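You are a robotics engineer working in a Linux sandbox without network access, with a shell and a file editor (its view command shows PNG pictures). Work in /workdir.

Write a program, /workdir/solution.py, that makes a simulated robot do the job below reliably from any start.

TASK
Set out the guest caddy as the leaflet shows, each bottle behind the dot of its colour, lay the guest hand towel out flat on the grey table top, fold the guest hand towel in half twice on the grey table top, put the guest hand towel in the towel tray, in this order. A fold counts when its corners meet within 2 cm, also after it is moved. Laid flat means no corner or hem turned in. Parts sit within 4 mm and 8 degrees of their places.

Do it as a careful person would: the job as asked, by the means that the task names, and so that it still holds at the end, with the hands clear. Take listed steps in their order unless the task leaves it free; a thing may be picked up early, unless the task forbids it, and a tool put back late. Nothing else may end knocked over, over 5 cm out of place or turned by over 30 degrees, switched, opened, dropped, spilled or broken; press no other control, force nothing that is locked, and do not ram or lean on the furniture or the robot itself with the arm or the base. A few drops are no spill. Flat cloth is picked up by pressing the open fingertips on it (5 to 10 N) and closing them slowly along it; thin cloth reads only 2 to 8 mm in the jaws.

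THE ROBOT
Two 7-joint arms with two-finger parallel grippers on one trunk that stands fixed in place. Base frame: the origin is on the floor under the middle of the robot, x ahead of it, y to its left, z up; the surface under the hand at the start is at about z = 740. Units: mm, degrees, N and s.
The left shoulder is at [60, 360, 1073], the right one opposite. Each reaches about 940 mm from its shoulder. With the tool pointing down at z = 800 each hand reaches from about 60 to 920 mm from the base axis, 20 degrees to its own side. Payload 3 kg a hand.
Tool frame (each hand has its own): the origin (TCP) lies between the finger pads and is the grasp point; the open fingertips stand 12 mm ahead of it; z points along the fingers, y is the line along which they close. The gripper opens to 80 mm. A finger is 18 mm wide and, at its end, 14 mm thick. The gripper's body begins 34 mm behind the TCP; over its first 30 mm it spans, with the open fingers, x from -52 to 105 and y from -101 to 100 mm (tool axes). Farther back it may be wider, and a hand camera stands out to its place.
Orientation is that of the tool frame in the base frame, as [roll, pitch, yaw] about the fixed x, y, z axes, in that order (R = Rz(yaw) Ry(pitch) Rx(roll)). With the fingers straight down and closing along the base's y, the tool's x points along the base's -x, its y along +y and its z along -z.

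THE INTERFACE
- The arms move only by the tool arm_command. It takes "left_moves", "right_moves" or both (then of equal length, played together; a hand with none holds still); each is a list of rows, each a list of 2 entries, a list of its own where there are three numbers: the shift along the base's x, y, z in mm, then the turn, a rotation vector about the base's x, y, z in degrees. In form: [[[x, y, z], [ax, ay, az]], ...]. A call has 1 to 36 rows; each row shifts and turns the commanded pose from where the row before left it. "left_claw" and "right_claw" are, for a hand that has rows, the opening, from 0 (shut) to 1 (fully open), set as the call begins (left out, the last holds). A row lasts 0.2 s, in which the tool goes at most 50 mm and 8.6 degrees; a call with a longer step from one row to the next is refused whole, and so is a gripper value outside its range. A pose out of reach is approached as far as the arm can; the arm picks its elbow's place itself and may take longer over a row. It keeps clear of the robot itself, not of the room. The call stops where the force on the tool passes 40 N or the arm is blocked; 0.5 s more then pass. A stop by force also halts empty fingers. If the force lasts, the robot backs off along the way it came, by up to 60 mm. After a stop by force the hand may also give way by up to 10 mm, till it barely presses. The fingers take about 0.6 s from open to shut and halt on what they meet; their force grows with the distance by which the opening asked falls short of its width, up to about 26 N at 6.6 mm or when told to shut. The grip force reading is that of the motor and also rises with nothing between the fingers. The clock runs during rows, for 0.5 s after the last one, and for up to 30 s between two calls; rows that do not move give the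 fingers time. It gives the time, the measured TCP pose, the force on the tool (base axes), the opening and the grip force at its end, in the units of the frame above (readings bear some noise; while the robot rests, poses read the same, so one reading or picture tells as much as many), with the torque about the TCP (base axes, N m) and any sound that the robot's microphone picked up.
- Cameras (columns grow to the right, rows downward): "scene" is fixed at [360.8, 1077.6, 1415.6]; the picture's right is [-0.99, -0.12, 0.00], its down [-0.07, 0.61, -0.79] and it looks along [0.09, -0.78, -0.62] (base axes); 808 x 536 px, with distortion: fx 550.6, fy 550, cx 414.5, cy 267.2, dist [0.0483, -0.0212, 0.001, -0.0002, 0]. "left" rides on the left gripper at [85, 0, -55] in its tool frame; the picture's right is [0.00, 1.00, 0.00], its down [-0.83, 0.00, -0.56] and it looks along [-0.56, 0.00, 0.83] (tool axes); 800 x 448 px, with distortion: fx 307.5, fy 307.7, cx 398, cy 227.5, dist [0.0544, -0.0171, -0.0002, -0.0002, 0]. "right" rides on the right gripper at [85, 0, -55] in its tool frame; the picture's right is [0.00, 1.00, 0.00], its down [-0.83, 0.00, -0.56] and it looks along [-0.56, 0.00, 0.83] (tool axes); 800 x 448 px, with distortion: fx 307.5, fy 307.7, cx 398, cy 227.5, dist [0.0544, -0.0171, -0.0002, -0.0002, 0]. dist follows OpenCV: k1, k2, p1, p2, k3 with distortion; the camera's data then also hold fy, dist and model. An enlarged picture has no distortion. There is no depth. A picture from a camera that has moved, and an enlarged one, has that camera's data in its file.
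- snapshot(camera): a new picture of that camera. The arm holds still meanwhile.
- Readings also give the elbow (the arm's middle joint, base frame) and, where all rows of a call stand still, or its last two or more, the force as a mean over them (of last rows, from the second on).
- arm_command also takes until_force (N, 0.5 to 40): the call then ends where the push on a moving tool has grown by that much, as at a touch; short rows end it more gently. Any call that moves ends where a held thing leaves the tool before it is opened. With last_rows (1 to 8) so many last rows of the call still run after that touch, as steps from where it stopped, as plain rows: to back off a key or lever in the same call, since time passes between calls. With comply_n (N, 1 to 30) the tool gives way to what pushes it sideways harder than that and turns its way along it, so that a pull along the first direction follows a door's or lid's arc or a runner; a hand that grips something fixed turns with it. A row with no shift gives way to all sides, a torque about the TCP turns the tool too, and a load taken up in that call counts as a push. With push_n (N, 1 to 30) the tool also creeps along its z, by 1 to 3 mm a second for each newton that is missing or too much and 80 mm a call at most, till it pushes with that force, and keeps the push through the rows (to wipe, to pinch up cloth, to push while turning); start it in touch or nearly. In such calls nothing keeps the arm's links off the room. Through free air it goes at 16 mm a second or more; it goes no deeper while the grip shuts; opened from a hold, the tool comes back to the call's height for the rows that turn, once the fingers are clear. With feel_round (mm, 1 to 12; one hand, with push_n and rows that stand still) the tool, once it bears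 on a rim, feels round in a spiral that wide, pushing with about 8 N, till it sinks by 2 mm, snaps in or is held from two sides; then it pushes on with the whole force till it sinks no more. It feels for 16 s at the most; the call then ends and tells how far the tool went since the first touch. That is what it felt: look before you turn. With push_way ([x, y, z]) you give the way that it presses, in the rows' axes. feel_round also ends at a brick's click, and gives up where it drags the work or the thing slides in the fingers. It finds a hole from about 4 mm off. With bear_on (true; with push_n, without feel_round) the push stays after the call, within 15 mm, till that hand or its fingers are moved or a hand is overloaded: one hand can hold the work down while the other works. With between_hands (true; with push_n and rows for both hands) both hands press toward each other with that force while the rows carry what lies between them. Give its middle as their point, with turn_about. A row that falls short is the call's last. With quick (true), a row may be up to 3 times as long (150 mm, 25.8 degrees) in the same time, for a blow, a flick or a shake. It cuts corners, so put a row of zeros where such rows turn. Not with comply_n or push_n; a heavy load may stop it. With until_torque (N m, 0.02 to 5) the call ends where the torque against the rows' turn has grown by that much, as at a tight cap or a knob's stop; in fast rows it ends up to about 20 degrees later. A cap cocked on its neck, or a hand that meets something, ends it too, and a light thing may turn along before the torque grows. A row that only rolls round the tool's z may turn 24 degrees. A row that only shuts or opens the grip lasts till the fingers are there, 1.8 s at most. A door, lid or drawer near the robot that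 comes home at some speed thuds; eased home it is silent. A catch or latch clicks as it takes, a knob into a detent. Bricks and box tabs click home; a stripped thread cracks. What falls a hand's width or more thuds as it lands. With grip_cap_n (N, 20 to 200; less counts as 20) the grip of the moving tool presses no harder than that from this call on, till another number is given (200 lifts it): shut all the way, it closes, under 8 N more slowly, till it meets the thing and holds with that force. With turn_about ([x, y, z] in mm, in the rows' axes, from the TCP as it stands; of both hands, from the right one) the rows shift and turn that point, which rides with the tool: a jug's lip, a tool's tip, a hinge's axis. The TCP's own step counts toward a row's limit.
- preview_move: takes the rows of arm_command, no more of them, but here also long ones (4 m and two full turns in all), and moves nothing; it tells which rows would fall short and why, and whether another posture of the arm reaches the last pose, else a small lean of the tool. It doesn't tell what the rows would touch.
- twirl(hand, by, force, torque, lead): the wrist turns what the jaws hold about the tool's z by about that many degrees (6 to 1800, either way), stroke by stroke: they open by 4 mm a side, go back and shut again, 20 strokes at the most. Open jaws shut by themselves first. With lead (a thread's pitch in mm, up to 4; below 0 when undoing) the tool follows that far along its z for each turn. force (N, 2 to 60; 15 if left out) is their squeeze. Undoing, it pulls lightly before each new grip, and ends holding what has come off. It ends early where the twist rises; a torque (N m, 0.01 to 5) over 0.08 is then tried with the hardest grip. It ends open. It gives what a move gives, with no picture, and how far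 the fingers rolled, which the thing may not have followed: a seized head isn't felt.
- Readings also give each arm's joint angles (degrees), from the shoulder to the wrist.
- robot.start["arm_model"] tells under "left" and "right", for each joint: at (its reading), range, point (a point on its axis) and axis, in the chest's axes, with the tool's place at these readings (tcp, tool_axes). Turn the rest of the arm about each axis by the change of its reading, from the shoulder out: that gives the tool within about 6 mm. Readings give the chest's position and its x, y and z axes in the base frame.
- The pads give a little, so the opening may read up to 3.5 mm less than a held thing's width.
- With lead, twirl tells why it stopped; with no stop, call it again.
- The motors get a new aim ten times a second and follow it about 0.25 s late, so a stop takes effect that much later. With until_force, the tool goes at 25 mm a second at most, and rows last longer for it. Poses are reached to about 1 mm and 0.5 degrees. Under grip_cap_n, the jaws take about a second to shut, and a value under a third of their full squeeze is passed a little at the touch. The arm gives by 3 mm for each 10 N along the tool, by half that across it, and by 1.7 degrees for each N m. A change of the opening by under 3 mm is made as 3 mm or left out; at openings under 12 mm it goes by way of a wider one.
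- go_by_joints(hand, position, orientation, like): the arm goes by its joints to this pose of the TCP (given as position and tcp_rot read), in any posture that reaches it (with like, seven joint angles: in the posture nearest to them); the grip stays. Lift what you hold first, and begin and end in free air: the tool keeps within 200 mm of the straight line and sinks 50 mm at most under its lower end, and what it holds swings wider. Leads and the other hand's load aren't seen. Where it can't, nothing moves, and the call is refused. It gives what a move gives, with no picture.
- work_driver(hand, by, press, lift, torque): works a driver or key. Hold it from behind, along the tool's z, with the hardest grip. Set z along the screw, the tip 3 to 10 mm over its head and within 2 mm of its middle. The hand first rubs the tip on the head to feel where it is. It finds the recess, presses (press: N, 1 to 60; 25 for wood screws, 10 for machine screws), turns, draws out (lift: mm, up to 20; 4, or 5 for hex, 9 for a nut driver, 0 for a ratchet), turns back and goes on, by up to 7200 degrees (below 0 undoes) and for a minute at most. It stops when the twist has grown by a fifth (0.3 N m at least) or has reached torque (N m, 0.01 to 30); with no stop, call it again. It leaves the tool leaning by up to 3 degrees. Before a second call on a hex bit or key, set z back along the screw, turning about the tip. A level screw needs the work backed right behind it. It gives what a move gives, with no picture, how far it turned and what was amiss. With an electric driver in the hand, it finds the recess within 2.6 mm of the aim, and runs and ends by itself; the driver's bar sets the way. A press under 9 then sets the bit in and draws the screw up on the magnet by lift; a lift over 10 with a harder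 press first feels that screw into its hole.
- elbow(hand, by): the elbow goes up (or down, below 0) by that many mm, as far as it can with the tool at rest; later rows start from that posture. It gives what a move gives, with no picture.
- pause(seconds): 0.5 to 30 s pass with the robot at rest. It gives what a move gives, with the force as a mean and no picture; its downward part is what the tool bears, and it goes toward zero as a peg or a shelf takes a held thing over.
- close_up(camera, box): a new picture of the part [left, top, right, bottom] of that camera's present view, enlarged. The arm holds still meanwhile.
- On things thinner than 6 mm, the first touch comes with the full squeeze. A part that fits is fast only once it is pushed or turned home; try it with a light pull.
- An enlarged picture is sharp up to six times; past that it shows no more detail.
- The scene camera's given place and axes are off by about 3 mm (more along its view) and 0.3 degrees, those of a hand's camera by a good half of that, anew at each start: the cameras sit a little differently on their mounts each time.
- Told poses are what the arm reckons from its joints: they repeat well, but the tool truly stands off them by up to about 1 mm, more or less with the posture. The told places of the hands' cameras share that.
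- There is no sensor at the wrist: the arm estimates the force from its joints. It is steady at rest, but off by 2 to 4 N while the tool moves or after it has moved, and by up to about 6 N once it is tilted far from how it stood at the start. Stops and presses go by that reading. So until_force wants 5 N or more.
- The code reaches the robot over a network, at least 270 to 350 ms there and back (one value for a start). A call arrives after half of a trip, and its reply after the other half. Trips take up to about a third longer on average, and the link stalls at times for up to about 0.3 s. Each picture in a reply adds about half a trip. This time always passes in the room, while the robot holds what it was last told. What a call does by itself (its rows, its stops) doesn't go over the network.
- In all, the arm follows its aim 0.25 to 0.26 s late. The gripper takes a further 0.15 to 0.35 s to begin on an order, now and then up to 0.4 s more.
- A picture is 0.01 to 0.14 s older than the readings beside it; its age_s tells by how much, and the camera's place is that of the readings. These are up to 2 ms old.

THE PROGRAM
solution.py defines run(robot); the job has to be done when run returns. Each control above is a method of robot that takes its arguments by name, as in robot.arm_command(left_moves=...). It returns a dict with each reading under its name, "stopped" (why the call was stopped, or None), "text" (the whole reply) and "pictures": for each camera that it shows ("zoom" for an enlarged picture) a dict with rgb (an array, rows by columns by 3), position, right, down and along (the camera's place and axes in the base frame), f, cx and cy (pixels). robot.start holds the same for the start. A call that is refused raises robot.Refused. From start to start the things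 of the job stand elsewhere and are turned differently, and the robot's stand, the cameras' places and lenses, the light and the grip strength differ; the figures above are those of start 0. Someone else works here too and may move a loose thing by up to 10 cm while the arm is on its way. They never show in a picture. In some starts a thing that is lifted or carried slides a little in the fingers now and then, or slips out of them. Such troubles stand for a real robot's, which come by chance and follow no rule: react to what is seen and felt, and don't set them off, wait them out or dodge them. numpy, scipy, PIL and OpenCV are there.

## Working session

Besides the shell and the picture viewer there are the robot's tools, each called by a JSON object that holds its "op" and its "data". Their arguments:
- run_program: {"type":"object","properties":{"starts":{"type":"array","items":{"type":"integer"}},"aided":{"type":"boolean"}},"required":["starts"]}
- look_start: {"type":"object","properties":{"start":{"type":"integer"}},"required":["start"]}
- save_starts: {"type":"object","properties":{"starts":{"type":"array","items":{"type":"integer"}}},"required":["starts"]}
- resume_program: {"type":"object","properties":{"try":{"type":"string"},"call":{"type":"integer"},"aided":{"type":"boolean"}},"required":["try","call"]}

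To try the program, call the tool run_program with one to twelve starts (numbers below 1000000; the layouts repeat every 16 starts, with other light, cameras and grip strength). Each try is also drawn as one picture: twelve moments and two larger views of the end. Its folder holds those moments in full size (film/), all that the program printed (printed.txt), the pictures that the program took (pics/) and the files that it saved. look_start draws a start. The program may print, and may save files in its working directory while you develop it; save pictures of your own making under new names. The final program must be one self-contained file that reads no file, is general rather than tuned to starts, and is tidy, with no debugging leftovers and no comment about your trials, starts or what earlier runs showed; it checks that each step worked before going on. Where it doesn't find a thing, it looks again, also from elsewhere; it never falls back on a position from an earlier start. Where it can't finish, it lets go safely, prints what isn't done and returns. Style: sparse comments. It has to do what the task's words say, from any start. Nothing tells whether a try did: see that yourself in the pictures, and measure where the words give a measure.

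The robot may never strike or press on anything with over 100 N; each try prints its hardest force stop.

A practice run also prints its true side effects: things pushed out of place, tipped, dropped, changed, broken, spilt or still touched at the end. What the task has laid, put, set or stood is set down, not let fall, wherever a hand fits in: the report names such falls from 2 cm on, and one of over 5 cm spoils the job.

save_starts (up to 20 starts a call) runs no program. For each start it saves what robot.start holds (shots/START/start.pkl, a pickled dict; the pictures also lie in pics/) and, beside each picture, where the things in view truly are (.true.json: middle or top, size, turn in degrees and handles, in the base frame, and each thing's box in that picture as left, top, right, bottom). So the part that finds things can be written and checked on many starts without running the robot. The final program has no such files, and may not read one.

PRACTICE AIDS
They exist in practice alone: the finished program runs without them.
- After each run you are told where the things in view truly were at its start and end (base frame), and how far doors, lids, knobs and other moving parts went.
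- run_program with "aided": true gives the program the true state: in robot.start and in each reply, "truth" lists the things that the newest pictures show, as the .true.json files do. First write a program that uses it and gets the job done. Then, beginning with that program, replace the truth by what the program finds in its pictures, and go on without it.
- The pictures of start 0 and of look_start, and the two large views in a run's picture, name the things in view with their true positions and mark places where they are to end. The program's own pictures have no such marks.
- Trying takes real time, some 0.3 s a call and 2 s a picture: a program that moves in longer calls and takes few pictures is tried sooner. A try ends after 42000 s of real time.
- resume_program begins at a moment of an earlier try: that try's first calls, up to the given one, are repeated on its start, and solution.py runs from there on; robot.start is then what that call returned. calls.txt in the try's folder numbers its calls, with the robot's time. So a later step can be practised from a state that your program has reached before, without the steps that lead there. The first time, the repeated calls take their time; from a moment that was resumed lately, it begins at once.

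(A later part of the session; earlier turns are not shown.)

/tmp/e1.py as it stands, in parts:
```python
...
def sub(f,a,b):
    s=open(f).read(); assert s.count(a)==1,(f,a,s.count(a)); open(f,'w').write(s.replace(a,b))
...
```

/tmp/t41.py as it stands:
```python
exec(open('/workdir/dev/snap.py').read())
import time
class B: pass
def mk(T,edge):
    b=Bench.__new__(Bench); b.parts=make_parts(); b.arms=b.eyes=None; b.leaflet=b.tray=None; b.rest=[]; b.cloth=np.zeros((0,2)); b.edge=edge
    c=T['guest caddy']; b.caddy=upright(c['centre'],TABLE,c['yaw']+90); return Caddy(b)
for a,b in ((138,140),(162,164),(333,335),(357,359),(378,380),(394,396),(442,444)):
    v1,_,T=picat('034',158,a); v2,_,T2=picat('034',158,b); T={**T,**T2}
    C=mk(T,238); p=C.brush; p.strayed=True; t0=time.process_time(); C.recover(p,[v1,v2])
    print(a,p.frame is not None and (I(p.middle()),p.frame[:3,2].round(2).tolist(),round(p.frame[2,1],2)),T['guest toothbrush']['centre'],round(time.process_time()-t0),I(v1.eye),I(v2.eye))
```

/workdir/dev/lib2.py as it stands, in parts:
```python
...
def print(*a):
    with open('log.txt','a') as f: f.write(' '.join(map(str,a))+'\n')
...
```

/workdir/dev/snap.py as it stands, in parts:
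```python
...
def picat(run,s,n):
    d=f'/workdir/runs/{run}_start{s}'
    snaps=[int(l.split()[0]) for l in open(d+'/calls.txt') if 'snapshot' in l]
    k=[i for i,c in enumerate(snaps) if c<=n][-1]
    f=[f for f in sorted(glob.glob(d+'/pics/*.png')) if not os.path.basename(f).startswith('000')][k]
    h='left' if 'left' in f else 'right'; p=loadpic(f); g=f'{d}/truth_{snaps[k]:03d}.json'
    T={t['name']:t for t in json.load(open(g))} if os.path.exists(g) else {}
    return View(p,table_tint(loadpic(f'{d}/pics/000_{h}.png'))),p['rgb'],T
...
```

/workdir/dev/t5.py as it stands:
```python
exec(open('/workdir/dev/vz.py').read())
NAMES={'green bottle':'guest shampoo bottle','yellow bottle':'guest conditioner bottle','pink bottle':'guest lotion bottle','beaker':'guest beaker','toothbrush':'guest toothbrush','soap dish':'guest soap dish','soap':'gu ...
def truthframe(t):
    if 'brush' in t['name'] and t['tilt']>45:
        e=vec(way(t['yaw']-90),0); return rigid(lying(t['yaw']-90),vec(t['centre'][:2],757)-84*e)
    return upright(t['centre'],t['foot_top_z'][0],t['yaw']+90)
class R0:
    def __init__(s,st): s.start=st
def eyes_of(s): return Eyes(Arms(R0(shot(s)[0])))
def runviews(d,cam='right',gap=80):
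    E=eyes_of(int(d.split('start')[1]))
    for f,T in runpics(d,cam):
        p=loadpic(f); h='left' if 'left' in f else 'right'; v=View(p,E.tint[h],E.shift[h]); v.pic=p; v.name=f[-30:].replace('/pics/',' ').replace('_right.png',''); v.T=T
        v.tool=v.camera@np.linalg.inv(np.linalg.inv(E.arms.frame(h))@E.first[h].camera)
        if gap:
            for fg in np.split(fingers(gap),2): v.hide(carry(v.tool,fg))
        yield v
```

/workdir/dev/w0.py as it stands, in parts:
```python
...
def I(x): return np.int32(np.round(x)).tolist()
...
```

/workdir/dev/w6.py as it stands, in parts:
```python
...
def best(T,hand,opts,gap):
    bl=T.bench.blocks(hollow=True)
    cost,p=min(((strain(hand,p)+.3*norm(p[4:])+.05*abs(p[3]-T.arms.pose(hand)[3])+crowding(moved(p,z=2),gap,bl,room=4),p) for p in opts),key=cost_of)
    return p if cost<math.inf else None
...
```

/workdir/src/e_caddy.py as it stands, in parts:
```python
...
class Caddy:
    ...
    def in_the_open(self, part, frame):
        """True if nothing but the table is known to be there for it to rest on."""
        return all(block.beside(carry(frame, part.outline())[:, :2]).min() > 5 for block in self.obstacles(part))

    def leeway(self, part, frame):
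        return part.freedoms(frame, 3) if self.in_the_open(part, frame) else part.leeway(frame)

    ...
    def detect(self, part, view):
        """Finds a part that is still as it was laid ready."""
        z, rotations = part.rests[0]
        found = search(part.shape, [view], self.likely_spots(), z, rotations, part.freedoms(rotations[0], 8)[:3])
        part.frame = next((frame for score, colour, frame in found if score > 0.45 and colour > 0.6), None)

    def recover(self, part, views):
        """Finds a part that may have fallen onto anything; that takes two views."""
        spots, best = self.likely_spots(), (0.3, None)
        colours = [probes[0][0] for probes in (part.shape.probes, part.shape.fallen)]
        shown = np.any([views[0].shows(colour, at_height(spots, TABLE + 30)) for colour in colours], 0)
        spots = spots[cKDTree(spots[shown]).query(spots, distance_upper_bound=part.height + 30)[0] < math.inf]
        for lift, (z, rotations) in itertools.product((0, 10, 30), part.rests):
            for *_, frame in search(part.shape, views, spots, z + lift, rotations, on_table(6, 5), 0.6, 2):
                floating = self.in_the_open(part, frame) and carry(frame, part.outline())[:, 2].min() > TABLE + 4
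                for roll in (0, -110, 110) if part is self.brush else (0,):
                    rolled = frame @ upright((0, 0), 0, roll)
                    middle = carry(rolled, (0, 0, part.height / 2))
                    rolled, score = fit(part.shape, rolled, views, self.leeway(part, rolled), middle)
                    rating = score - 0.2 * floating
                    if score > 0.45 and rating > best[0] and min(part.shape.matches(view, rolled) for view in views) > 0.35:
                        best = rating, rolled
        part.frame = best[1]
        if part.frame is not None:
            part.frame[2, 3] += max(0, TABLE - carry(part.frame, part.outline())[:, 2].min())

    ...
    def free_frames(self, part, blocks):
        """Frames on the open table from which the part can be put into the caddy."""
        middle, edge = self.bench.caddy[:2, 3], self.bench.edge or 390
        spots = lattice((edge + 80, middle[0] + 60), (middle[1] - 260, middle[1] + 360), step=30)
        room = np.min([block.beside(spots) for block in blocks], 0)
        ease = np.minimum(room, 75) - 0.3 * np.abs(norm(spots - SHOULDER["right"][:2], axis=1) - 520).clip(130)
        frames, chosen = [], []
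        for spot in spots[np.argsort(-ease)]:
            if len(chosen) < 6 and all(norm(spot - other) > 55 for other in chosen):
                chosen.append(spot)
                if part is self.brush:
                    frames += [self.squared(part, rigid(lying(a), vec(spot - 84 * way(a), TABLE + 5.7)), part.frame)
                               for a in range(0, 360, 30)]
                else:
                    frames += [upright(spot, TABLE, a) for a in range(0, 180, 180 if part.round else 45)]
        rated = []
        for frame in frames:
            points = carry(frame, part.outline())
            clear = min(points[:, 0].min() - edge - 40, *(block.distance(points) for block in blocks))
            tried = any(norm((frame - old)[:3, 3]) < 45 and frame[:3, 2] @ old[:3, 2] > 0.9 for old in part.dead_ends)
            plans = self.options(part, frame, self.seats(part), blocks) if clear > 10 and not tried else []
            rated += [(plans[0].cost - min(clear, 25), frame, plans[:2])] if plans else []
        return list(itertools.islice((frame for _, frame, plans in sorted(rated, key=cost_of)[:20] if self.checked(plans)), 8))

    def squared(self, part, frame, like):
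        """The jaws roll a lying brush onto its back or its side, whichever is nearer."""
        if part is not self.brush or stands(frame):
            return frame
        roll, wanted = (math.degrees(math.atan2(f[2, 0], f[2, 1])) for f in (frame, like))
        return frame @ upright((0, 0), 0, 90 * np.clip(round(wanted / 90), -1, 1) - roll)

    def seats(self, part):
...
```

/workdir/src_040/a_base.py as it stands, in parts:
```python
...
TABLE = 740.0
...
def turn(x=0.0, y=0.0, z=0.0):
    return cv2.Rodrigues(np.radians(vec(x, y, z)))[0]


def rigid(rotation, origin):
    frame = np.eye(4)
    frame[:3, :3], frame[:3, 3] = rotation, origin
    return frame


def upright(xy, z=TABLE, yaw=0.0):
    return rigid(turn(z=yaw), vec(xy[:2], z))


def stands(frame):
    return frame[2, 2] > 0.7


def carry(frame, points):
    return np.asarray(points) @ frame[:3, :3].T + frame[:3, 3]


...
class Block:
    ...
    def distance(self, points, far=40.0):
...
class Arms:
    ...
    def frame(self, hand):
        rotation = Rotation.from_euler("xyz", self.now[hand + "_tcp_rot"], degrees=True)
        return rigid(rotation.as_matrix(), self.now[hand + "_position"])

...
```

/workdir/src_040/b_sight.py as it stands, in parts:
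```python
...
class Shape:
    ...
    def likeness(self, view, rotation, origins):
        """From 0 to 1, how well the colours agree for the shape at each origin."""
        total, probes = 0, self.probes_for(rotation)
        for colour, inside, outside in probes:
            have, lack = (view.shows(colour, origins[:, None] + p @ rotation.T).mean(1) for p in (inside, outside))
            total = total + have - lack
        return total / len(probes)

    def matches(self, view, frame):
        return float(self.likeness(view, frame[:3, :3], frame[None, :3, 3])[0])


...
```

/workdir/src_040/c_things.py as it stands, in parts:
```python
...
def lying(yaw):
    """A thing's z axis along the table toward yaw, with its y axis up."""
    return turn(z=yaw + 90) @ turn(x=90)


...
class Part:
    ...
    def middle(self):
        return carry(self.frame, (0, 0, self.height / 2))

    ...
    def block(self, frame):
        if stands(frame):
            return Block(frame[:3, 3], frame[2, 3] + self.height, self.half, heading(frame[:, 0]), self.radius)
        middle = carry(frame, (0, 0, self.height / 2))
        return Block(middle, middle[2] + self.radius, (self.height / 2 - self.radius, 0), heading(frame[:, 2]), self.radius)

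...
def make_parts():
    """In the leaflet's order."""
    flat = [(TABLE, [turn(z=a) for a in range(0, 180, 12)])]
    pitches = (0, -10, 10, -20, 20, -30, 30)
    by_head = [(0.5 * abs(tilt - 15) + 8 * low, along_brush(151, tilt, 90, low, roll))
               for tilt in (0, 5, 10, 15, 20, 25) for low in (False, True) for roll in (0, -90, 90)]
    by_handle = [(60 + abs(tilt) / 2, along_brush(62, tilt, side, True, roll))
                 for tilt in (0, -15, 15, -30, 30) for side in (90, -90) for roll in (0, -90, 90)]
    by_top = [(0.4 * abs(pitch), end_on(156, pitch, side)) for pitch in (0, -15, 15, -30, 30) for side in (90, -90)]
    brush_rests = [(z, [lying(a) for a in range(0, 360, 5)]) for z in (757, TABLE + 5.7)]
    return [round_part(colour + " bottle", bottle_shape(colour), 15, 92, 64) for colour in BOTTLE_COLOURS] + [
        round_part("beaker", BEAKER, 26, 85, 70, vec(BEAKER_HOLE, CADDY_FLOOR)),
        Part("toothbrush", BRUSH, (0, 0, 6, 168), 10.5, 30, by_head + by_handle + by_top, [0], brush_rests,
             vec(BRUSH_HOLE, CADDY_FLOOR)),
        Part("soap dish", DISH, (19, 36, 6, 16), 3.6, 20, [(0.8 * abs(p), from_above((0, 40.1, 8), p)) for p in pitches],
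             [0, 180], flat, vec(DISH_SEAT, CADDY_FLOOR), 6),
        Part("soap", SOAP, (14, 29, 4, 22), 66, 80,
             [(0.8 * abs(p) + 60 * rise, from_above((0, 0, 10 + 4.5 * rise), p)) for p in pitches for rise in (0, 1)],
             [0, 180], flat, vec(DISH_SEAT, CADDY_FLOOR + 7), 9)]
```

```bash
cd /workdir; cat > /tmp/e42.py <<'E'
exec(open('/tmp/e1.py').read().split("g='/workdir")[0])
c='/workdir/src/e_caddy.py'; b='/workdir/src/b_sight.py'
sub(b,'''        return float(self.likeness(view, frame[:3, :3], frame[None, :3, 3])[0])
''','''        unrolled = frame[:3, :3] @ turn(z=0 if stands(frame) else -roll_of(frame))
        return float(self.likeness(view, unrolled, frame[None, :3, 3])[0])
''')
sub('/workdir/src/a_base.py','''def carry(frame, points):''','''def roll_of(frame):
    """How far a lying thing has rolled from having its y axis up."""
    return math.degrees(math.atan2(frame[2, 0], frame[2, 1]))


def carry(frame, points):''')
sub(c,'''        roll, wanted = (math.degrees(math.atan2(f[2, 0], f[2, 1])) for f in (frame, like))
        return frame @ upright((0, 0), 0, 90 * np.clip(round(wanted / 90), -1, 1) - roll)
''','''        return frame @ upright((0, 0), 0, 90 * np.clip(round(roll_of(like) / 90), -1, 1) - roll_of(frame))
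''')
sub(c,'''                for roll in (0, -110, 110) if part is self.brush else (0,):
                    rolled = frame @ upright((0, 0), 0, roll)
''','''                for about, roll in itertools.product((0, 180), (0, -100, 100)) if part is self.brush else [(0, 0)]:
                    rolled = frame @ rigid(turn(y=about) @ turn(z=roll), (0, 0, part.height * about / 180))
''')
sub(c,'''                        best = rating, rolled
''','''                        best = rating, rolled
            if best[0] > 0.66 and self.in_the_open(part, best[1]):
                break
''')
sub(c,'''            clear = min(points[:, 0].min() - edge - 40, *(block.distance(points) for block in blocks))
''','''            clear = min(*(points[:, :2].min(0) - (edge + 40, middle[1] - 300)), *(block.distance(points) for block in blocks))
''')
t='/workdir/src/c_things.py'
sub(t,"brush_rests = [(z, [lying(a) for a in range(0, 360, 5)]) for z in (757, TABLE + 5.7)]","brush_rests = [(z, [lying(a) for a in range(0, 360, 5)]) for z in (TABLE + 5.7, 757)]")
sub(c,'''        z, rotations = part.rests[0]
''','''        z, rotations = part.rests[-1 if part is self.brush else 0]
''')
E
python /tmp/e42.py; python /tmp/t41.py; cat dev/g1.py | cut -c1-200; grep -n "rests" src/*.py
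```

```text
138 ([445, -472, 746], [0.02, -1.0, -0.0], np.float64(-0.01)) [445.0, -471.0, 746.0] 6 [408, -211, 1189] [446, -403, 1190]
162 ([448, -470, 746], [0.03, 1.0, -0.0], np.float64(-0.0)) [443.0, -471.0, 746.0] 37 [407, -212, 1190] [447, -403, 1189]
333 ([444, -472, 746], [0.1, -1.0, -0.0], np.float64(-0.08)) [444.0, -471.0, 746.0] 7 [407, -211, 1188] [446, -403, 1189]
357 ([444, -472, 746], [0.1, -1.0, -0.01], np.float64(0.0)) [444.0, -471.0, 746.0] 7 [407, -211, 1191] [447, -402, 1189]
378 ([444, -472, 746], [0.1, -1.0, -0.0], np.float64(-0.01)) [444.0, -471.0, 746.0] 6 [407, -213, 1190] [447, -402, 1189]
394 ([449, -473, 746], [-0.05, 1.0, -0.0], np.float64(-0.04)) [444.0, -471.0, 746.0] 35 [407, -211, 1190] [447, -402, 1189]
442 ([494, -246, 764], [-0.44, -0.89, -0.14], np.float64(-0.62)) [494.0, -244.0, 759.0] 40 [407, -211, 1189] [447, -402, 1190]
from f5 import *
import types
v,rgb,T=picat('031',143,120); t=T['guest caddy']
b=Bench.__new__(Bench); b.parts=make_parts(); b.rest=[]; b.cloth=np.zeros((0,2)); b.tray=None; b.edge=338; b.caddy=upright(t['centre'],TABLE,t['yaw']+90)
b.arms=types.SimpleNamespace(pose=lambda h:vec(500,-300,900,0,0,0)); b.eyes=None
l=T['leaflet'] if 'leaflet' in T else [x for k,x in T.items() if 'leaflet' in k][0]; print(l)
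b.leaflet=None; b.spot_leaflet([picat('031',143,115)[0]]); print(b.leaflet[:2,3])
C=Caddy(b); C.read_dots(picat('031',143,6)[0])
for p in b.parts[1:4]: p.frame=C.seat(p)
p=C.brush; p.strayed=True; C.recover(p,[picat('031',143,115)[0],picat('031',143,117)[0]]); print(p.frame.round(2).tolist())
st=C.squared(p,p.frame,p.frame)
for dz in (0,1,2,-1):
  for f in (st,rigid(lying(heading(st[:,2])),vec(st[:2,3],TABLE+5.7))):
    f=upright((0,0),dz)@f
    print(dz,f[2].round(2).tolist(),[round(o.cost) for o in C.options(p,f,C.seats(p),C.obstacles(p))][:4])
src/c_things.py:143:    def __init__(self, name, shape, size, width, spread, grips, turns, rests, seat=None, rim=26.4):
src/c_things.py:146:        self.grips, self.turns, self.rests, self.round = grips, turns, rests, len(turns) > 2
src/c_things.py:178:    rests = [(TABLE, [np.eye(3)]), (TABLE + radius, [lying(a) for a in range(0, 360, 10)])]
src/c_things.py:179:    return Part(name, shape, (0, 0, radius, height), 2 * radius, 2 * radius + 22, grips, range(0, 360, 15), rests, seat)
src/c_things.py:191:    brush_rests = [(z, [lying(a) for a in range(0, 360, 5)]) for z in (TABLE + 5.7, 757)]
src/c_things.py:194:        Part("toothbrush", BRUSH, (0, 0, 6, 168), 10.5, 30, by_head + by_handle + by_top, [0], brush_rests,
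src/e_caddy.py:58:        z, rotations = part.rests[-1 if part is self.brush else 0]
src/e_caddy.py:68:        for lift, (z, rotations) in itertools.product((0, 10, 30), part.rests):
```

```bash
cd /workdir; sed -i 's/return part.freedoms(frame, 3) if self.in_the_open/return part.freedoms(frame, 8) if self.in_the_open/' src/e_caddy.py; cat >> /tmp/t41.py <<'E'
for run,s,a,b,edge in (('031',143,115,117,338),):
    v1,_,T=picat(run,s,a); v2,_,T2=picat(run,s,b); T={**T,**T2}
    C=mk(T,edge); p=C.brush; p.strayed=True; t0=time.process_time(); C.recover(p,[v1,v2])
    print(a,p.frame is not None and (I(p.middle()),p.frame[:3,2].round(2).tolist(),round(p.frame[2,1],2)),T['guest toothbrush'],round(time.process_time()-t0),I(v1.eye),I(v2.eye))
E
python /tmp/t41.py; cat dev/t8.py | cut -c1-250
```

```text
138 ([445, -473, 746], [0.02, -1.0, -0.0], np.float64(0.01)) [445.0, -471.0, 746.0] 6 [408, -211, 1189] [446, -403, 1190]
162 ([443, -472, 746], [0.03, -1.0, -0.0], np.float64(-0.03)) [443.0, -471.0, 746.0] 6 [407, -212, 1190] [447, -403, 1189]
333 ([444, -472, 746], [0.1, -1.0, -0.0], np.float64(-0.05)) [444.0, -471.0, 746.0] 5 [407, -211, 1188] [446, -403, 1189]
357 ([444, -472, 746], [0.1, -1.0, -0.01], np.float64(-0.0)) [444.0, -471.0, 746.0] 7 [407, -211, 1191] [447, -402, 1189]
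378 ([444, -472, 746], [0.1, -1.0, -0.0], np.float64(-0.02)) [444.0, -471.0, 746.0] 7 [407, -213, 1190] [447, -402, 1189]
394 ([444, -473, 746], [0.1, -1.0, -0.0], np.float64(-0.06)) [444.0, -471.0, 746.0] 7 [407, -211, 1190] [447, -402, 1189]
442 ([494, -246, 764], [-0.44, -0.89, -0.14], np.float64(-0.62)) [494.0, -244.0, 759.0] 46 [407, -211, 1189] [447, -402, 1190]
115 ([476, -572, 746], [-0.5, -0.86, 0.0], np.float64(0.98)) {'name': 'guest toothbrush', 'centre': [474.0, -572.0, 749.0], 'size': [18.0, 12.0, 168.0], 'yaw': -30.0, 'tilt': 90, 'foot_top_z': [738.0, 759.0]} 7 [510, -310, 1189] [550, -502, 1190]
exec(open('/workdir/dev/t5.py').read())
for f in ('d_bench','e_caddy'): exec(open(f'/workdir/src/{f}.py').read())
def bench_for(d,T):
    b=Bench(R0(shot(int(d.split('start')[1]))[0])); b.caddy=upright(T['guest caddy']['centre']); b.edge=T['guest caddy']['centre'][0]-304
    t=T.get('caddy leaflet'); b.leaflet=t and upright(vec(t['centre'][:2])-96.5*way(t['yaw']+90),740,t['yaw']+90)
    return b,Caddy(b)
def view_of(d,n): return next(runviews(d,f'{n:03d}_right'))
if __name__=='__main__':
  ims=[]
  for d,a,b_,i in (('runs/017_start19',54,56,1),('runs/017_start19',54,59,1),('runs/017_start19',54,61,1),('runs/017_start26',25,28,0),('runs/017_start26',25,31,0),('runs/017_start26',78,84,1)):
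    try: vs=[view_of(d,a),view_of(d,b_)]
    except StopIteration: print('none',d,a,b_); continue
    b,c=bench_for(d,vs[0].T); p=c.parts[i]; t0=time.time(); c.recover(p,vs); t=vs[0].T[NAMES[p.name]]
    print(d,a,b_,p.frame is not None and (p.middle()-t['centre'],p.frame[:3,2],fit(p.shape,p.frame,vs,on_table(1))[1]),t['tilt'],round(time.time()-t0,1))
    if p.frame is not None: ims+=[crop(v.pic,v,[(p.shape,p.frame)],250) for v in vs]
  sheet(ims,6)
```

```bash
cd /workdir; timeout 500 python dev/t8.py 2>&1 | tail -8
```

```text
runs/017_start19 54 56 (array([-2.31, -0.29,  0.54]), array([1.  , 0.02, 0.01]), 0.8049349322960249) 89 6.0
runs/017_start19 54 59 (array([-1.98, -0.27, -0.93]), array([1.  , 0.02, 0.  ]), 0.8484010272416463) 89 5.7
runs/017_start19 54 61 False 89 6.1
runs/017_start26 25 28 (array([-1.4 ,  0.21,  0.  ]), array([-1.  , -0.05,  0.  ]), 0.779893865850083) 90 0.9
runs/017_start26 25 31 (array([-1.31,  0.35,  0.  ]), array([-1.  , -0.05,  0.  ]), 0.7976360982879968) 90 0.9
runs/017_start26 78 84 (array([-0.18,  0.18,  2.22]), array([-0.01, -0.  ,  1.  ]), 0.7555420710686194) 0 5.7
```

```bash
cd /workdir; grep -n "SHORT\|STOP\|ERR\|transfer\|choose" runs/040_start176/log.txt | cut -c1-220; echo; grep -v "PREVIEW" runs/031_start138/log.txt | cut -c1-230 | tail -32
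```

```text
2:8 11.1 choose_site -> None  [362.  285.2] [602.  245.2] 1 edge 286 cpu2
10:  STOP 27 68.7 stopped in row 11 (right hand): the force on the tool changed by as much as was asked; the commanded pose now lies on the row's line, as far along as the tool g
20:59 137.5 ERR1 1 [-10, 10, 2] [-2, 15, 15] 12.4
26:  SHORT 85 189.3 right hand out of reach, approached as far as the arm can row 6 (row 6: the arm is stretched; short by 6.0 mm and 0.0 degrees)
27:  SHORT 86 190.8 right hand out of reach, approached as far as the arm can row 3 (row 3: joint 4 at its end (1 is at the shoulder); short by 13.0 mm and 5.0 degrees)
28:  SHORT 88 193.0 right hand out of reach, approached as far as the arm can row 1 (row 1: joint 4 at its end (1 is at the shoulder); short by 37.0 mm and 0.0 degrees)
29:  SHORT 90 195.7 right hand out of reach, approached as far as the arm can row 1 (row 1: joint 4 at its end (1 is at the shoulder); short by 11.0 mm and 0.0 degrees)
30:  SHORT 94 205.0 right hand out of reach, approached as far as the arm can row 1 (row 1: joint 4 at its end (1 is at the shoulder); short by 37.0 mm and 0.0 degrees)
31:  SHORT 96 207.4 right hand out of reach, approached as far as the arm can row 2 (row 2: the arm would meet the other arm; short by 26.0 mm and 0.0 degrees)
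32:  SHORT 100 211.2 right hand out of reach, approached as far as the arm can row 1 (row 1: joint 4 at its end (1 is at the shoulder); short by 37.0 mm and 0.0 degrees)
33:  SHORT 102 213.4 right hand out of reach, approached as far as the arm can row 1 (row 1: the arm would meet the other arm; short by 34.0 mm and 0.0 degrees)
34:  SHORT 106 217.5 right hand out of reach, approached as far as the arm can row 1 (row 1: joint 4 at its end (1 is at the shoulder); short by 37.0 mm and 0.0 degrees)
35:  SHORT 108 219.6 right hand out of reach, approached as far as the arm can row 1 (row 1: the arm would meet the other arm; short by 31.0 mm and 0.0 degrees)
36:  SHORT 112 224.5 right hand out of reach, approached as far as the arm can row 1 (row 1: joint 4 at its end (1 is at the shoulder); short by 37.0 mm and 0.0 degrees)
37:  SHORT 114 226.6 right hand out of reach, approached as far as the arm can row 1 (row 1: the arm would meet the other arm; short by 32.0 mm and 0.0 degrees)
39:  SHORT 118 233.3 right hand out of reach, approached as far as the arm can row 3 (row 3: joint 4 at its end (1 is at the shoulder); short by 25.0 mm and 0.0 degrees)
42:122 244.3 ERR2 False 20.1 [[-8, 11, 7], [-7, 17, 18], [-7, 0, 26]] 18 redone 0
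45:  STOP 135 271.4 stopped in row 3 (left hand): the held thing left the tool; the commanded pose is now the measured one
47:142 289.4 transfer -> True   

302 616.2 pinch -> True  L2/1 d48 gap[6.6, 15.0] [([10.3, 8.1], 1), ([10.4, 8.4], 3)] pitch[0, 0] at[[628, -127], [639, 131]] 
307 629.3 look a0.49 [185, 319, 196, 304] [[683, -157, 743], [712, 128, 743], [698, 153, 748], [694, -129, 749]] 0.5 766.0
   hems --:3.3 --:5.3 --:6.5 --:6.9
  STOP 312 646.8 stopped in row 20 (left hand): the force on the tool changed by as much as was asked; the commanded pose now lies on the row's line, as far along as the tool go
314 653.1 pleat -> True  [10.8] [[649, 115, 760, 0, 0, 0]] 
321 675.2 shake_out -> None   
324 685.8 look a0.37 False [[713, -49, 744], [511, -139, 754], [517, -134, 757], [595, -58, 743]] 0.37 790.0
   hems -0:4.4 -0:6.4 -0:6.5 --:7.0
  STOP 331 704.9 stopped in row 3 (right hand): the held thing left the tool; the commanded pose is now the measured one
333 707.8 pinch -> True  L1/1 d34 gap[5.4, 4.5] [([9.6, 6.9], 8), ([4.4, 2.1], 5)] pitch[24, -6] at[[471, -133], [687, -46]] 
   lay sure
  STOP 335 714.7 stopped in row 8 (right hand): the force on the tool changed by as much as was asked; the commanded pose now lies on the row's line, as far along as the tool go
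335 714.7 draw_taut 110.00 -> 118.02   
346 745.1 look a0.49 False [[427, 142, 743], [401, -91, 749], [392, -83, 743], [647, -148, 743]] 0.48 792.0
   hems 3-:6.3 0-:6.4 -3:6.5 -0:6.6
  STOP 353 763.0 stopped in row 3 (left hand): the held thing left the tool; the commanded pose is now the measured one
355 765.9 pinch -> True  L1/1 d34 gap[4.8, 5.4] [([4.4, 2.2], 4), ([5.1, 3.0], 4)] pitch[0, 12] at[[631, -131], [572, 85]] 
   lay sure
  STOP 357 772.1 stopped in row 9 (right hand): the force on the tool changed by as much as was asked; the commanded pose now lies on the row's line, as far along as the tool go
357 772.1 draw_taut 110.00 -> 118.91   
CRASH put_away() else ["its corners meeting within 2 cm"]
                            ~~~~~~~~~~~~~~^^
  File "solution.py", line 2174, in put_away
    folds = self.advance(folds)
  File "solution.py", line 2160, in advance
    outline = self.look(2 ** folds)
  File "solution.py", line 2360, in look
    o=_lk(T,layers); twlog(f'look a{o.area:.2f} {sides(o,T.hem_end)}'); return o
  File "solution.py", line 1650, in look
    raise GiveUp("the towel isn't found")
<run_path>.GiveUp: the towel isn't found
```

```bash
cd /workdir; wc -l src/*.py; cat src/g_towel.py | sed -n 1,330p
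```

```text
   315 src/a_base.py
   316 src/b_sight.py
   202 src/c_things.py
   146 src/d_bench.py
   433 src/e_caddy.py
   128 src/f_outline.py
   704 src/g_towel.py
    28 src/h_main.py
  2272 total


# ---------------------------------------------------------------- holding cloth

# The inner finger pins the cloth so deep from its edge. The outer one pushes the edge up against it, and by its height
# over the table takes that many of the layers. What ends up in the jaws falls flat again when they open.
Pinch = namedtuple("Pinch", "layers taken depth gap inner outer from_side in_jaws")
SINGLE = Pinch(1, 1, 34, 41, 3.6, 1.0, 18, 35)
DOUBLE = Pinch(2, 2, 56, 62, 7.2, 0.3, 15, 49)
PACKET = Pinch(4, 4, 66, 73, 14.4, -0.5, 0, 49)
TOP_LAYER = Pinch(2, 1, 48, 55, 9.0, 8.7, 28, 40)
TOP_CORNER = Pinch(4, 1, 44, 50, 18.4, 19.6, 20, 40)
ARM_GIVE = 1.8
AHEAD = vec(1, 0)


def together(*steps):
    return {hand: [step[hand] for step in steps] for hand in steps[0]}


def raised(poses, z):
    return {hand: moved(pose, z=z) for hand, pose in poses.items()}


def tips_of(pose):
    return carry(frame_of(pose), (0, 0, FINGERTIP))


def wrist_gap(poses):
    wrists, tips = (np.subtract(*[carry(frame_of(pose), (0, 0, z)) for pose in poses.values()]) for z in (-207, 0))
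    return min(norm(wrists) - 30 * abs(tips[0]) / norm(tips), norm(tips) + 110)


def elbow_room(poses):
    """0 where two hands have room beside each other, infinite where they would meet."""
    gap = wrist_gap(poses) if len(poses) > 1 else math.inf
    return max(0, 256 - gap) if gap > 205 else math.inf


def eased(poses, line=None):
    """The same fingertips, with the hands leaning as far as their reach needs: along the line, if one is given."""
    choices = []
    for hand, pose in poses.items():
        tips, best = tips_of(pose), []
        sideways = left_of(way(pose[3]))
        for toward in (sideways, way(azimuth(hand, tips))) if line is None else (line,):
            options = [(angle, tips_at(tips[:2], tips[2], pose[3], pose[4:] + angle * toward)) for angle in range(-68, 69, 4)]
            best.append(min(((min(strain(hand, p), 100 + abs(stretch(hand, p) - 450)) + 0.35 * abs(angle)
                              + 20 * max(0, TABLE + 12 - p[2] - (PALM @ axes(p)[2]).min()), p)
                             for angle, p in options), key=cost_of))
        choices.append(best)
    options = [(sum(cost for cost, _ in choice), dict(zip(poses, (pose for _, pose in choice))))
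               for choice in itertools.product(*choices)]
    return min(options, key=lambda option: option[0] + min(elbow_room(option[1]), 200))[1]


def deeper(pinch, misses):
    more = min(4 * misses, 8, 80 - pinch.gap)
    return pinch._replace(depth=pinch.depth + more, gap=pinch.gap + more, in_jaws=pinch.in_jaws + 0.7 * more)


def facing(corners):
    """For each hand, the way along the hem toward the other."""
    return {hand: unit(corners[OTHER[hand]] - corners[hand]) for hand in corners}


def across(corners, toward):
    normal = left_of(facing(corners)["left"])
    return normal * np.sign(normal @ toward)


def midway(corners):
    return np.mean(list(corners.values()), 0)


def on_hem(hand, spot, along, inward, z, pitch=0.0, roll=0.0):
    """Fingers astride a line along the hem, with the camera outward."""
    return tips_at(spot, z, easy_yaw(hand, spot, heading(along)), pitch * along + roll * inward)


def slope_of(pinch):
    return (pinch.inner - pinch.outer) / (pinch.gap + 14)


def pinching(hand, corner, along, inward, pinch, pitch):
    spot = corner + pinch.from_side * along + (pinch.depth - pinch.gap / 2) * inward
    z = TABLE + 0.3 + pinch.inner - slope_of(pinch) * pinch.gap / 2 + 0.157 * abs(pitch)
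    return on_hem(hand, spot, along, inward, z, pitch, math.degrees(slope_of(pinch)))


def inward_of(pose, pinch):
    closing = left_of(way(pose[3]))
    return closing * np.sign(closing @ pose[4:] * slope_of(pinch))


def respaced(corners, span):
    """Corners so far apart; of two that lie one behind the other, the far one stays."""
    along, excess = facing(corners), norm(np.subtract(*corners.values())) - span
    return {hand: corner + along[hand] * excess * (1 + along[hand][0]) / 2 for hand, corner in corners.items()}


def abreast(hands, half, middle, z, onward=AHEAD):
    """Poses that hold a hem so high, square to the way onward."""
    return eased({hand: tips_at(middle + half * SIDE[hand] * left_of(onward), TABLE + z, heading(onward) - 90 * SIDE[hand])
                  for hand in hands})


def swing(start, goal):
    """Steps from one hold to another in which the hands turn round their middle, and rise early."""
    ends = [{hand: tips_of(pose) for hand, pose in poses.items()} for poses in (start, goal)]
    steps = []
    for share in (0.25, 0.5, 0.75):
        step, middle = {}, np.average([midway(end) for end in ends], 0, (1 - share, share))
        for hand in start:
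            first, last = (end[hand][:2] - midway(end)[:2] for end in ends)
            angle = heading(last) + (1 - share) * wrap(heading(first) - heading(last))
            xy = middle[:2] + np.interp(share, (0, 1), (norm(first), norm(last))) * way(angle)
            z = np.interp(math.sqrt(share), (0, 1), [end[hand][2] for end in ends])
            step[hand] = tips_at(xy, z, np.interp(share, (0, 1), (start[hand][3], goal[hand][3])))
        steps.append(eased(step))
    return steps + [goal]


def trailing(hands, half, origin, onward, length, spare=0):
    """Steps from where the towel hangs free to where its held hem lies at the origin, and the rest onward from it.
    The free end lands nearer by the spare length, which piles up under the hands."""
    path = np.array([(length + 44, length + 14)] * 5 + [(length + 4, length - 16), (0.815 * length, 0.85 * length),
                                                         (0.45 * length, 0.44 * length), (60, 48), (SINGLE.in_jaws, 10)])
    if spare:
        path = np.maximum(path - (spare, 0), (75, 45))
    return [abreast(hands, half, origin + far * onward, z, onward) for far, z in path]


def clear_of(blocks, poses):
    """The same poses, raised as far as the hands need."""
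    return next((higher for higher in (raised(poses, z) for z in range(0, 160, 12))
                 if all(crowding(pose, 30, blocks) < math.inf for pose in higher.values())), raised(poses, 160))


def level_quad(near, depth):
    return near + np.array([(depth, -0.5), (depth, 0.5), (0, 0.5), (0, -0.5)]) * (1, WIDTH)


# ---------------------------------------------------------------- the towel

Stroke = namedtuple("Stroke", "cost starts targets pitches picks drops")
FOLDED_LENGTH, FOLDED_WIDTH = 207.0, 153.0
SHAPES = ((LENGTH, WIDTH, 16), (FOLDED_LENGTH, WIDTH, 24), (FOLDED_LENGTH, FOLDED_WIDTH, 36))
TRAY_FLOOR, TRAY_ROOM = TABLE + 6, vec(138, 103)
# In the second fold the upper layer takes the shorter way round, so the first one sets it a little aside.
SET_ASIDE, MEET, WIPE = 11.0, 20.0, 45.0


class Towel:
    def __init__(self, bench):
        self.bench, self.arms, self.eyes = bench, bench.arms, bench.eyes
        self.where = bench.caddy[:2, 3] + (-70, 380)
        self.near = self.far = self.sideways = None
        self.misses = self.slides = self.peels = self.idle = self.redone = 0
        self.hint, self.shunned = ([], 0), []
        self.hem_end, self.packet = 0.0, False
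        self.set_aside, self.apart = SET_ASIDE, [math.inf] * 3

    # ---- seeing

    def look(self, layers=1):
        """The whole outline, from above."""
        best = None
        for distance, shift in ((560, 0), (560, 0), (620, 0), (620, 250), (620, -250)):
            view = self.bench.look_at(self.where + (-15, shift), distance - 50 * layers)
            self.bench.spot_tray([view])
            outline = Outline(view, layers)
            if outline.area:
                best, self.where = outline, outline.middle
                if outline.seen.mean() > (0.995 if distance < 600 else 0.9):
                    break
        if best is None:
            raise GiveUp("the towel isn't found")
        return best

    def sight(self, corners, outward, layers, within):
        """Each hand's camera finds its corner anew; None if one doesn't."""
        along, found = facing(corners), {}
        for hand, corner in corners.items():
            outline = Outline(self.eyes.look(hand), layers)
            found[hand] = outline.square_corner(corner, heading(outward - along[hand]), within)
        return None if any(corner is None for corner in found.values()) else found

    # ---- planning

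    def stroke(self, starts, targets, pinch, blocks):
        """The best lean of each hand along the hem for taking these corners to those."""
        onward, rated = unit(midway(targets) - midway(starts)), {}
        for hand in HANDS:
            along, ahead, rated[hand] = facing(starts)[hand], facing(targets)[hand], []
            for pitch in range(-30, 31, 6):
                poses = [pinching(hand, starts[hand], along, across(starts, onward), pinch, pitch),
                         on_hem(hand, targets[hand] + pinch.from_side * ahead - pinch.in_jaws * onward, ahead, onward,
                                TABLE + 6 + 12 * pinch.taken, pitch)]
                cost = sum(strain(hand, pose) for pose in poses) + 0.3 * abs(pitch) + 0.4 * max(0, 24 * along[0] - pitch) * (along[0] > 0.7)
                if cost < math.inf:
                    rated[hand].append((cost + sum(crowding(moved(pose, z=2), pinch.gap, blocks) for pose in poses), pitch, *poses))
        options = [Stroke(math.inf, starts, targets, None, None, None)]
        for pair in itertools.product(*rated.values()):
            costs, pitches, picks, drops = (dict(zip(HANDS, values)) for values in zip(*pair))
            options.append(Stroke(sum(costs.values()) + elbow_room(picks), starts, targets, pitches, picks, drops))
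        return min(options, key=cost_of)

    def first_strokes(self, quad, far, blocks):
        targets = {hand: far + (0, WIDTH / 2 * SIDE[hand]) for hand in HANDS}
        return [self.stroke({"left": quad[2], "right": quad[3]}, targets, SINGLE, blocks)]

    def second_strokes(self, quad, sideways, blocks):
        order = (0, 1) if sideways > 0 else (1, 0)
        return sorted((self.stroke(*({far: quad[a], OTHER[far]: quad[3 - a]} for a in order), DOUBLE, blocks)
                       for far in HANDS), key=cost_of)

    def choose_site(self):
        """Where the near hem is to lie when the towel is spread, where the far one when it is folded,
        and toward which side the second fold goes."""
        blocks, edge, rated = self.bench.blocks(), self.bench.edge, []
        area = lattice((0, LENGTH), (-WIDTH / 2, WIDTH / 2), step=12)
        area = area[np.abs((area - (LENGTH / 2, 0)) / (LENGTH, WIDTH)).max(1) > 0.49]
        for near in lattice((edge + 12, edge + 132), self.bench.caddy[1, 3] + (270, 550), step=8):
            clear = np.array([block.beside(area + near).min() for block in blocks])
            folded = min(norm(near + (9, 135 * SIDE[hand]) - SHOULDER[hand][:2]) for hand in HANDS)
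            far = max(norm(near + (LENGTH, 135 * SIDE[hand]) - SHOULDER[hand][:2]) for hand in HANDS)
            rated.append((np.sum((40 - clear).clip(0) ** 2) / 16 + max(0, edge + 34 - near[0]) ** 2 / 8
                          + max(0, 325 - folded) ** 2 / 25 + max(0, far - 790) ** 2 / 400
                          + sum(4 * max(0, 24 - norm(near - old)) for old in self.shunned), near))
        for _, self.near in sorted(rated, key=cost_of)[:40]:
            if self.first_strokes(level_quad(self.near, LENGTH), self.near + (280, 0), blocks)[0].cost < math.inf:
                break
        rated = []
        for shift in lattice((200, 320), (-40, 40), step=40):
            far = self.near + shift
            clear = min(block.beside(area * (0.6, 1) + far - (FOLDED_LENGTH + 20, 0)).min() for block in blocks)
            cost = (self.first_strokes(level_quad(self.near, LENGTH), far, blocks)[0].cost + max(0, 45 - clear) ** 2 / 12
                    + 0.3 * abs(shift[1]) + 0.03 * abs(far[0] - 580))
            half = level_quad(far - (FOLDED_LENGTH, 0), FOLDED_LENGTH)
            rated += [(cost + stroke.cost - 4 * sideways, far, sideways, stroke)
                      for sideways in (1, -1) for stroke in self.second_strokes(half, sideways, blocks)]
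        rated.sort(key=cost_of)
        _, self.far, self.sideways, _ = next((option for option in rated if option[0] < math.inf
                                              and self.approach(option[3].picks, option[3].drops)), rated[0])
        self.shunned.append(self.near)

    def grips(self, hand, corner, sense, pinch, blocks):
        """(cost, pose) for the ways to pinch the hem that leaves a corner anticlockwise (1) or clockwise (-1)."""
        hem, found = heading(corner.inward) - sense * corner.angle / 2, []
        side = pinch.from_side + np.clip(pinch.depth / math.tan(math.radians(min(corner.angle, 90))), 0, 16)
        for skew, pitch in itertools.product((0, -14, 16, -26, 32), range(-36, 37, 6)):
            if pitch == -36 and found and min(map(cost_of, found)) < 15 + abs(skew):
                break
            along = way(hem - sense * skew)
            at = corner.at + (side - 0.5 * skew) * way(hem) - pinch.from_side * along
            pose = pinching(hand, at, along, sense * left_of(along), pinch, pitch)
            cost = strain(hand, pose) + 0.3 * abs(pitch) + abs(skew) if tips_of(pose)[0] > self.bench.edge + 8 else math.inf
            if cost < math.inf and (crowded := crowding(moved(pose, z=2), pinch.gap, blocks)) < 15:
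                found.append((cost + crowded, pose))
        return found

    def hem_grips(self, first, second, pinch):
        """Poses of both hands for pinching the ends of a hem, the best first, then some with more room between them."""
        blocks, found = self.bench.blocks(), []
        for hand in HANDS:
            turning = wrap(heading((first.at - second.at) * SIDE[hand]) - 90)
            if abs(turning) > 135:
                continue
            untwisted = ([grip for grip in self.grips(h, *end, pinch, blocks) if abs(grip[1][3] + 90 * SIDE[h] - turning) < 120]
                         for h, end in ((hand, (first, 1)), (OTHER[hand], (second, -1))))
            options = [(a + b + elbow_room({hand: p, OTHER[hand]: q}) + abs(turning) / 4, {hand: p, OTHER[hand]: q})
                       for (a, p), (b, q) in itertools.product(*untwisted)]
            while options:
                found.append(min(options, key=cost_of))
                options = [option for option in options if wrist_gap(option[1]) > wrist_gap(found[-1][1]) + 35]
        return [poses for cost, poses in sorted(found, key=cost_of)[:5] if cost < 170]

    def crosswise_site(self):
        """Where to lay a long hem so that both hands can then take the short one on the right."""
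        for shift in sorted(lattice((20, 100), (50, 130), step=40), key=norm):
            near = self.near + shift
            ends = [Corner(near + (x, -190), way(inward), 90.0, 0.0, 0) for x, inward in ((0, 45), (WIDTH, 135))]
            if self.hem_grips(*ends, SINGLE):
                return near
        return self.near + (60, 70)

    def plain_grip(self, outline, wanted):
        """A pose for pinching a pleat out of the cloth, well inside the outline and near the wanted spot."""
        blocks, rated = self.bench.blocks(), []
        spots = lattice(*zip(outline.points.min(0), outline.points.max(0)), step=15)
        spots = sorted(spots, key=lambda spot: norm(spot - wanted) - 4 * min(outline.inside(spot), 40))
        tray = Block(self.bench.tray[:3, 3], TABLE + 35, (131, 96), heading(self.bench.tray[:, 0]))
        for rank, spot in enumerate(spots[:60]):
            in_tray = tray.beside(spot) < -40
            for hand, yaw in itertools.product(HANDS, (0, 45, 90, 135)):
                pose = tips_at(spot, TABLE + 6 + 32 * in_tray, easy_yaw(hand, spot, yaw, 180))
                pose = eased({hand: pose}, way(yaw))[hand]
                cost = strain(hand, pose) + 0.3 * norm(pose[4:]) + rank if spot[0] > self.bench.edge + 45 else math.inf
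                if cost < math.inf:
                    rated.append((cost + crowding(pose, 60, blocks), {hand: pose}))
            if rated and min(rated, key=cost_of)[0] < rank + 15:
                break
        return next((poses for cost, poses in sorted(rated, key=cost_of)[:6] if cost < math.inf and self.hover(poses)), None)

    # ---- handling

    def approach(self, poses, *later):
        """Paths to over these poses, if the hands can go on from there through the later ones."""
        for aside in (set(HANDS) - set(poses), HANDS):
            for hand in aside:
                self.bench.park(hand)
            paths = self.arms.routes(eased(raised(poses, 95)), self.bench.headroom())
            if self.arms.can_follow({hand: paths[hand] + [step[hand] for step in (poses, *later)] for hand in poses}):
                return paths
        return None

    def hover(self, poses, *later):
        paths = self.approach(poses, *later)
        return paths and self.arms.follow(paths, gap=80)

    def pinch(self, poses, pinch):
        arms, near = self.arms, raised(poses, 3 + 2.4 * pinch.layers)
        arms.follow(together(eased(raised(poses, 65)), *[raised(poses, 42)] * 3), gap=pinch.gap)
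        arms.follow(together(near), 8, until_force=9)
        if all(arms.pose(hand)[2] < near[hand][2] + 8 for hand in poses):
            arms.follow(together(*[raised(poses, -ARM_GIVE)] * 2), 0.8 + 0.4 * pinch.layers, grip_cap_n=20)
            self.squeeze({hand: inward_of(pose, pinch) for hand, pose in poses.items()}, pinch)
        self.misses = 0 if self.holds(poses) else self.misses + 1
        return not self.misses or self.release(poses, pinch.gap)
```

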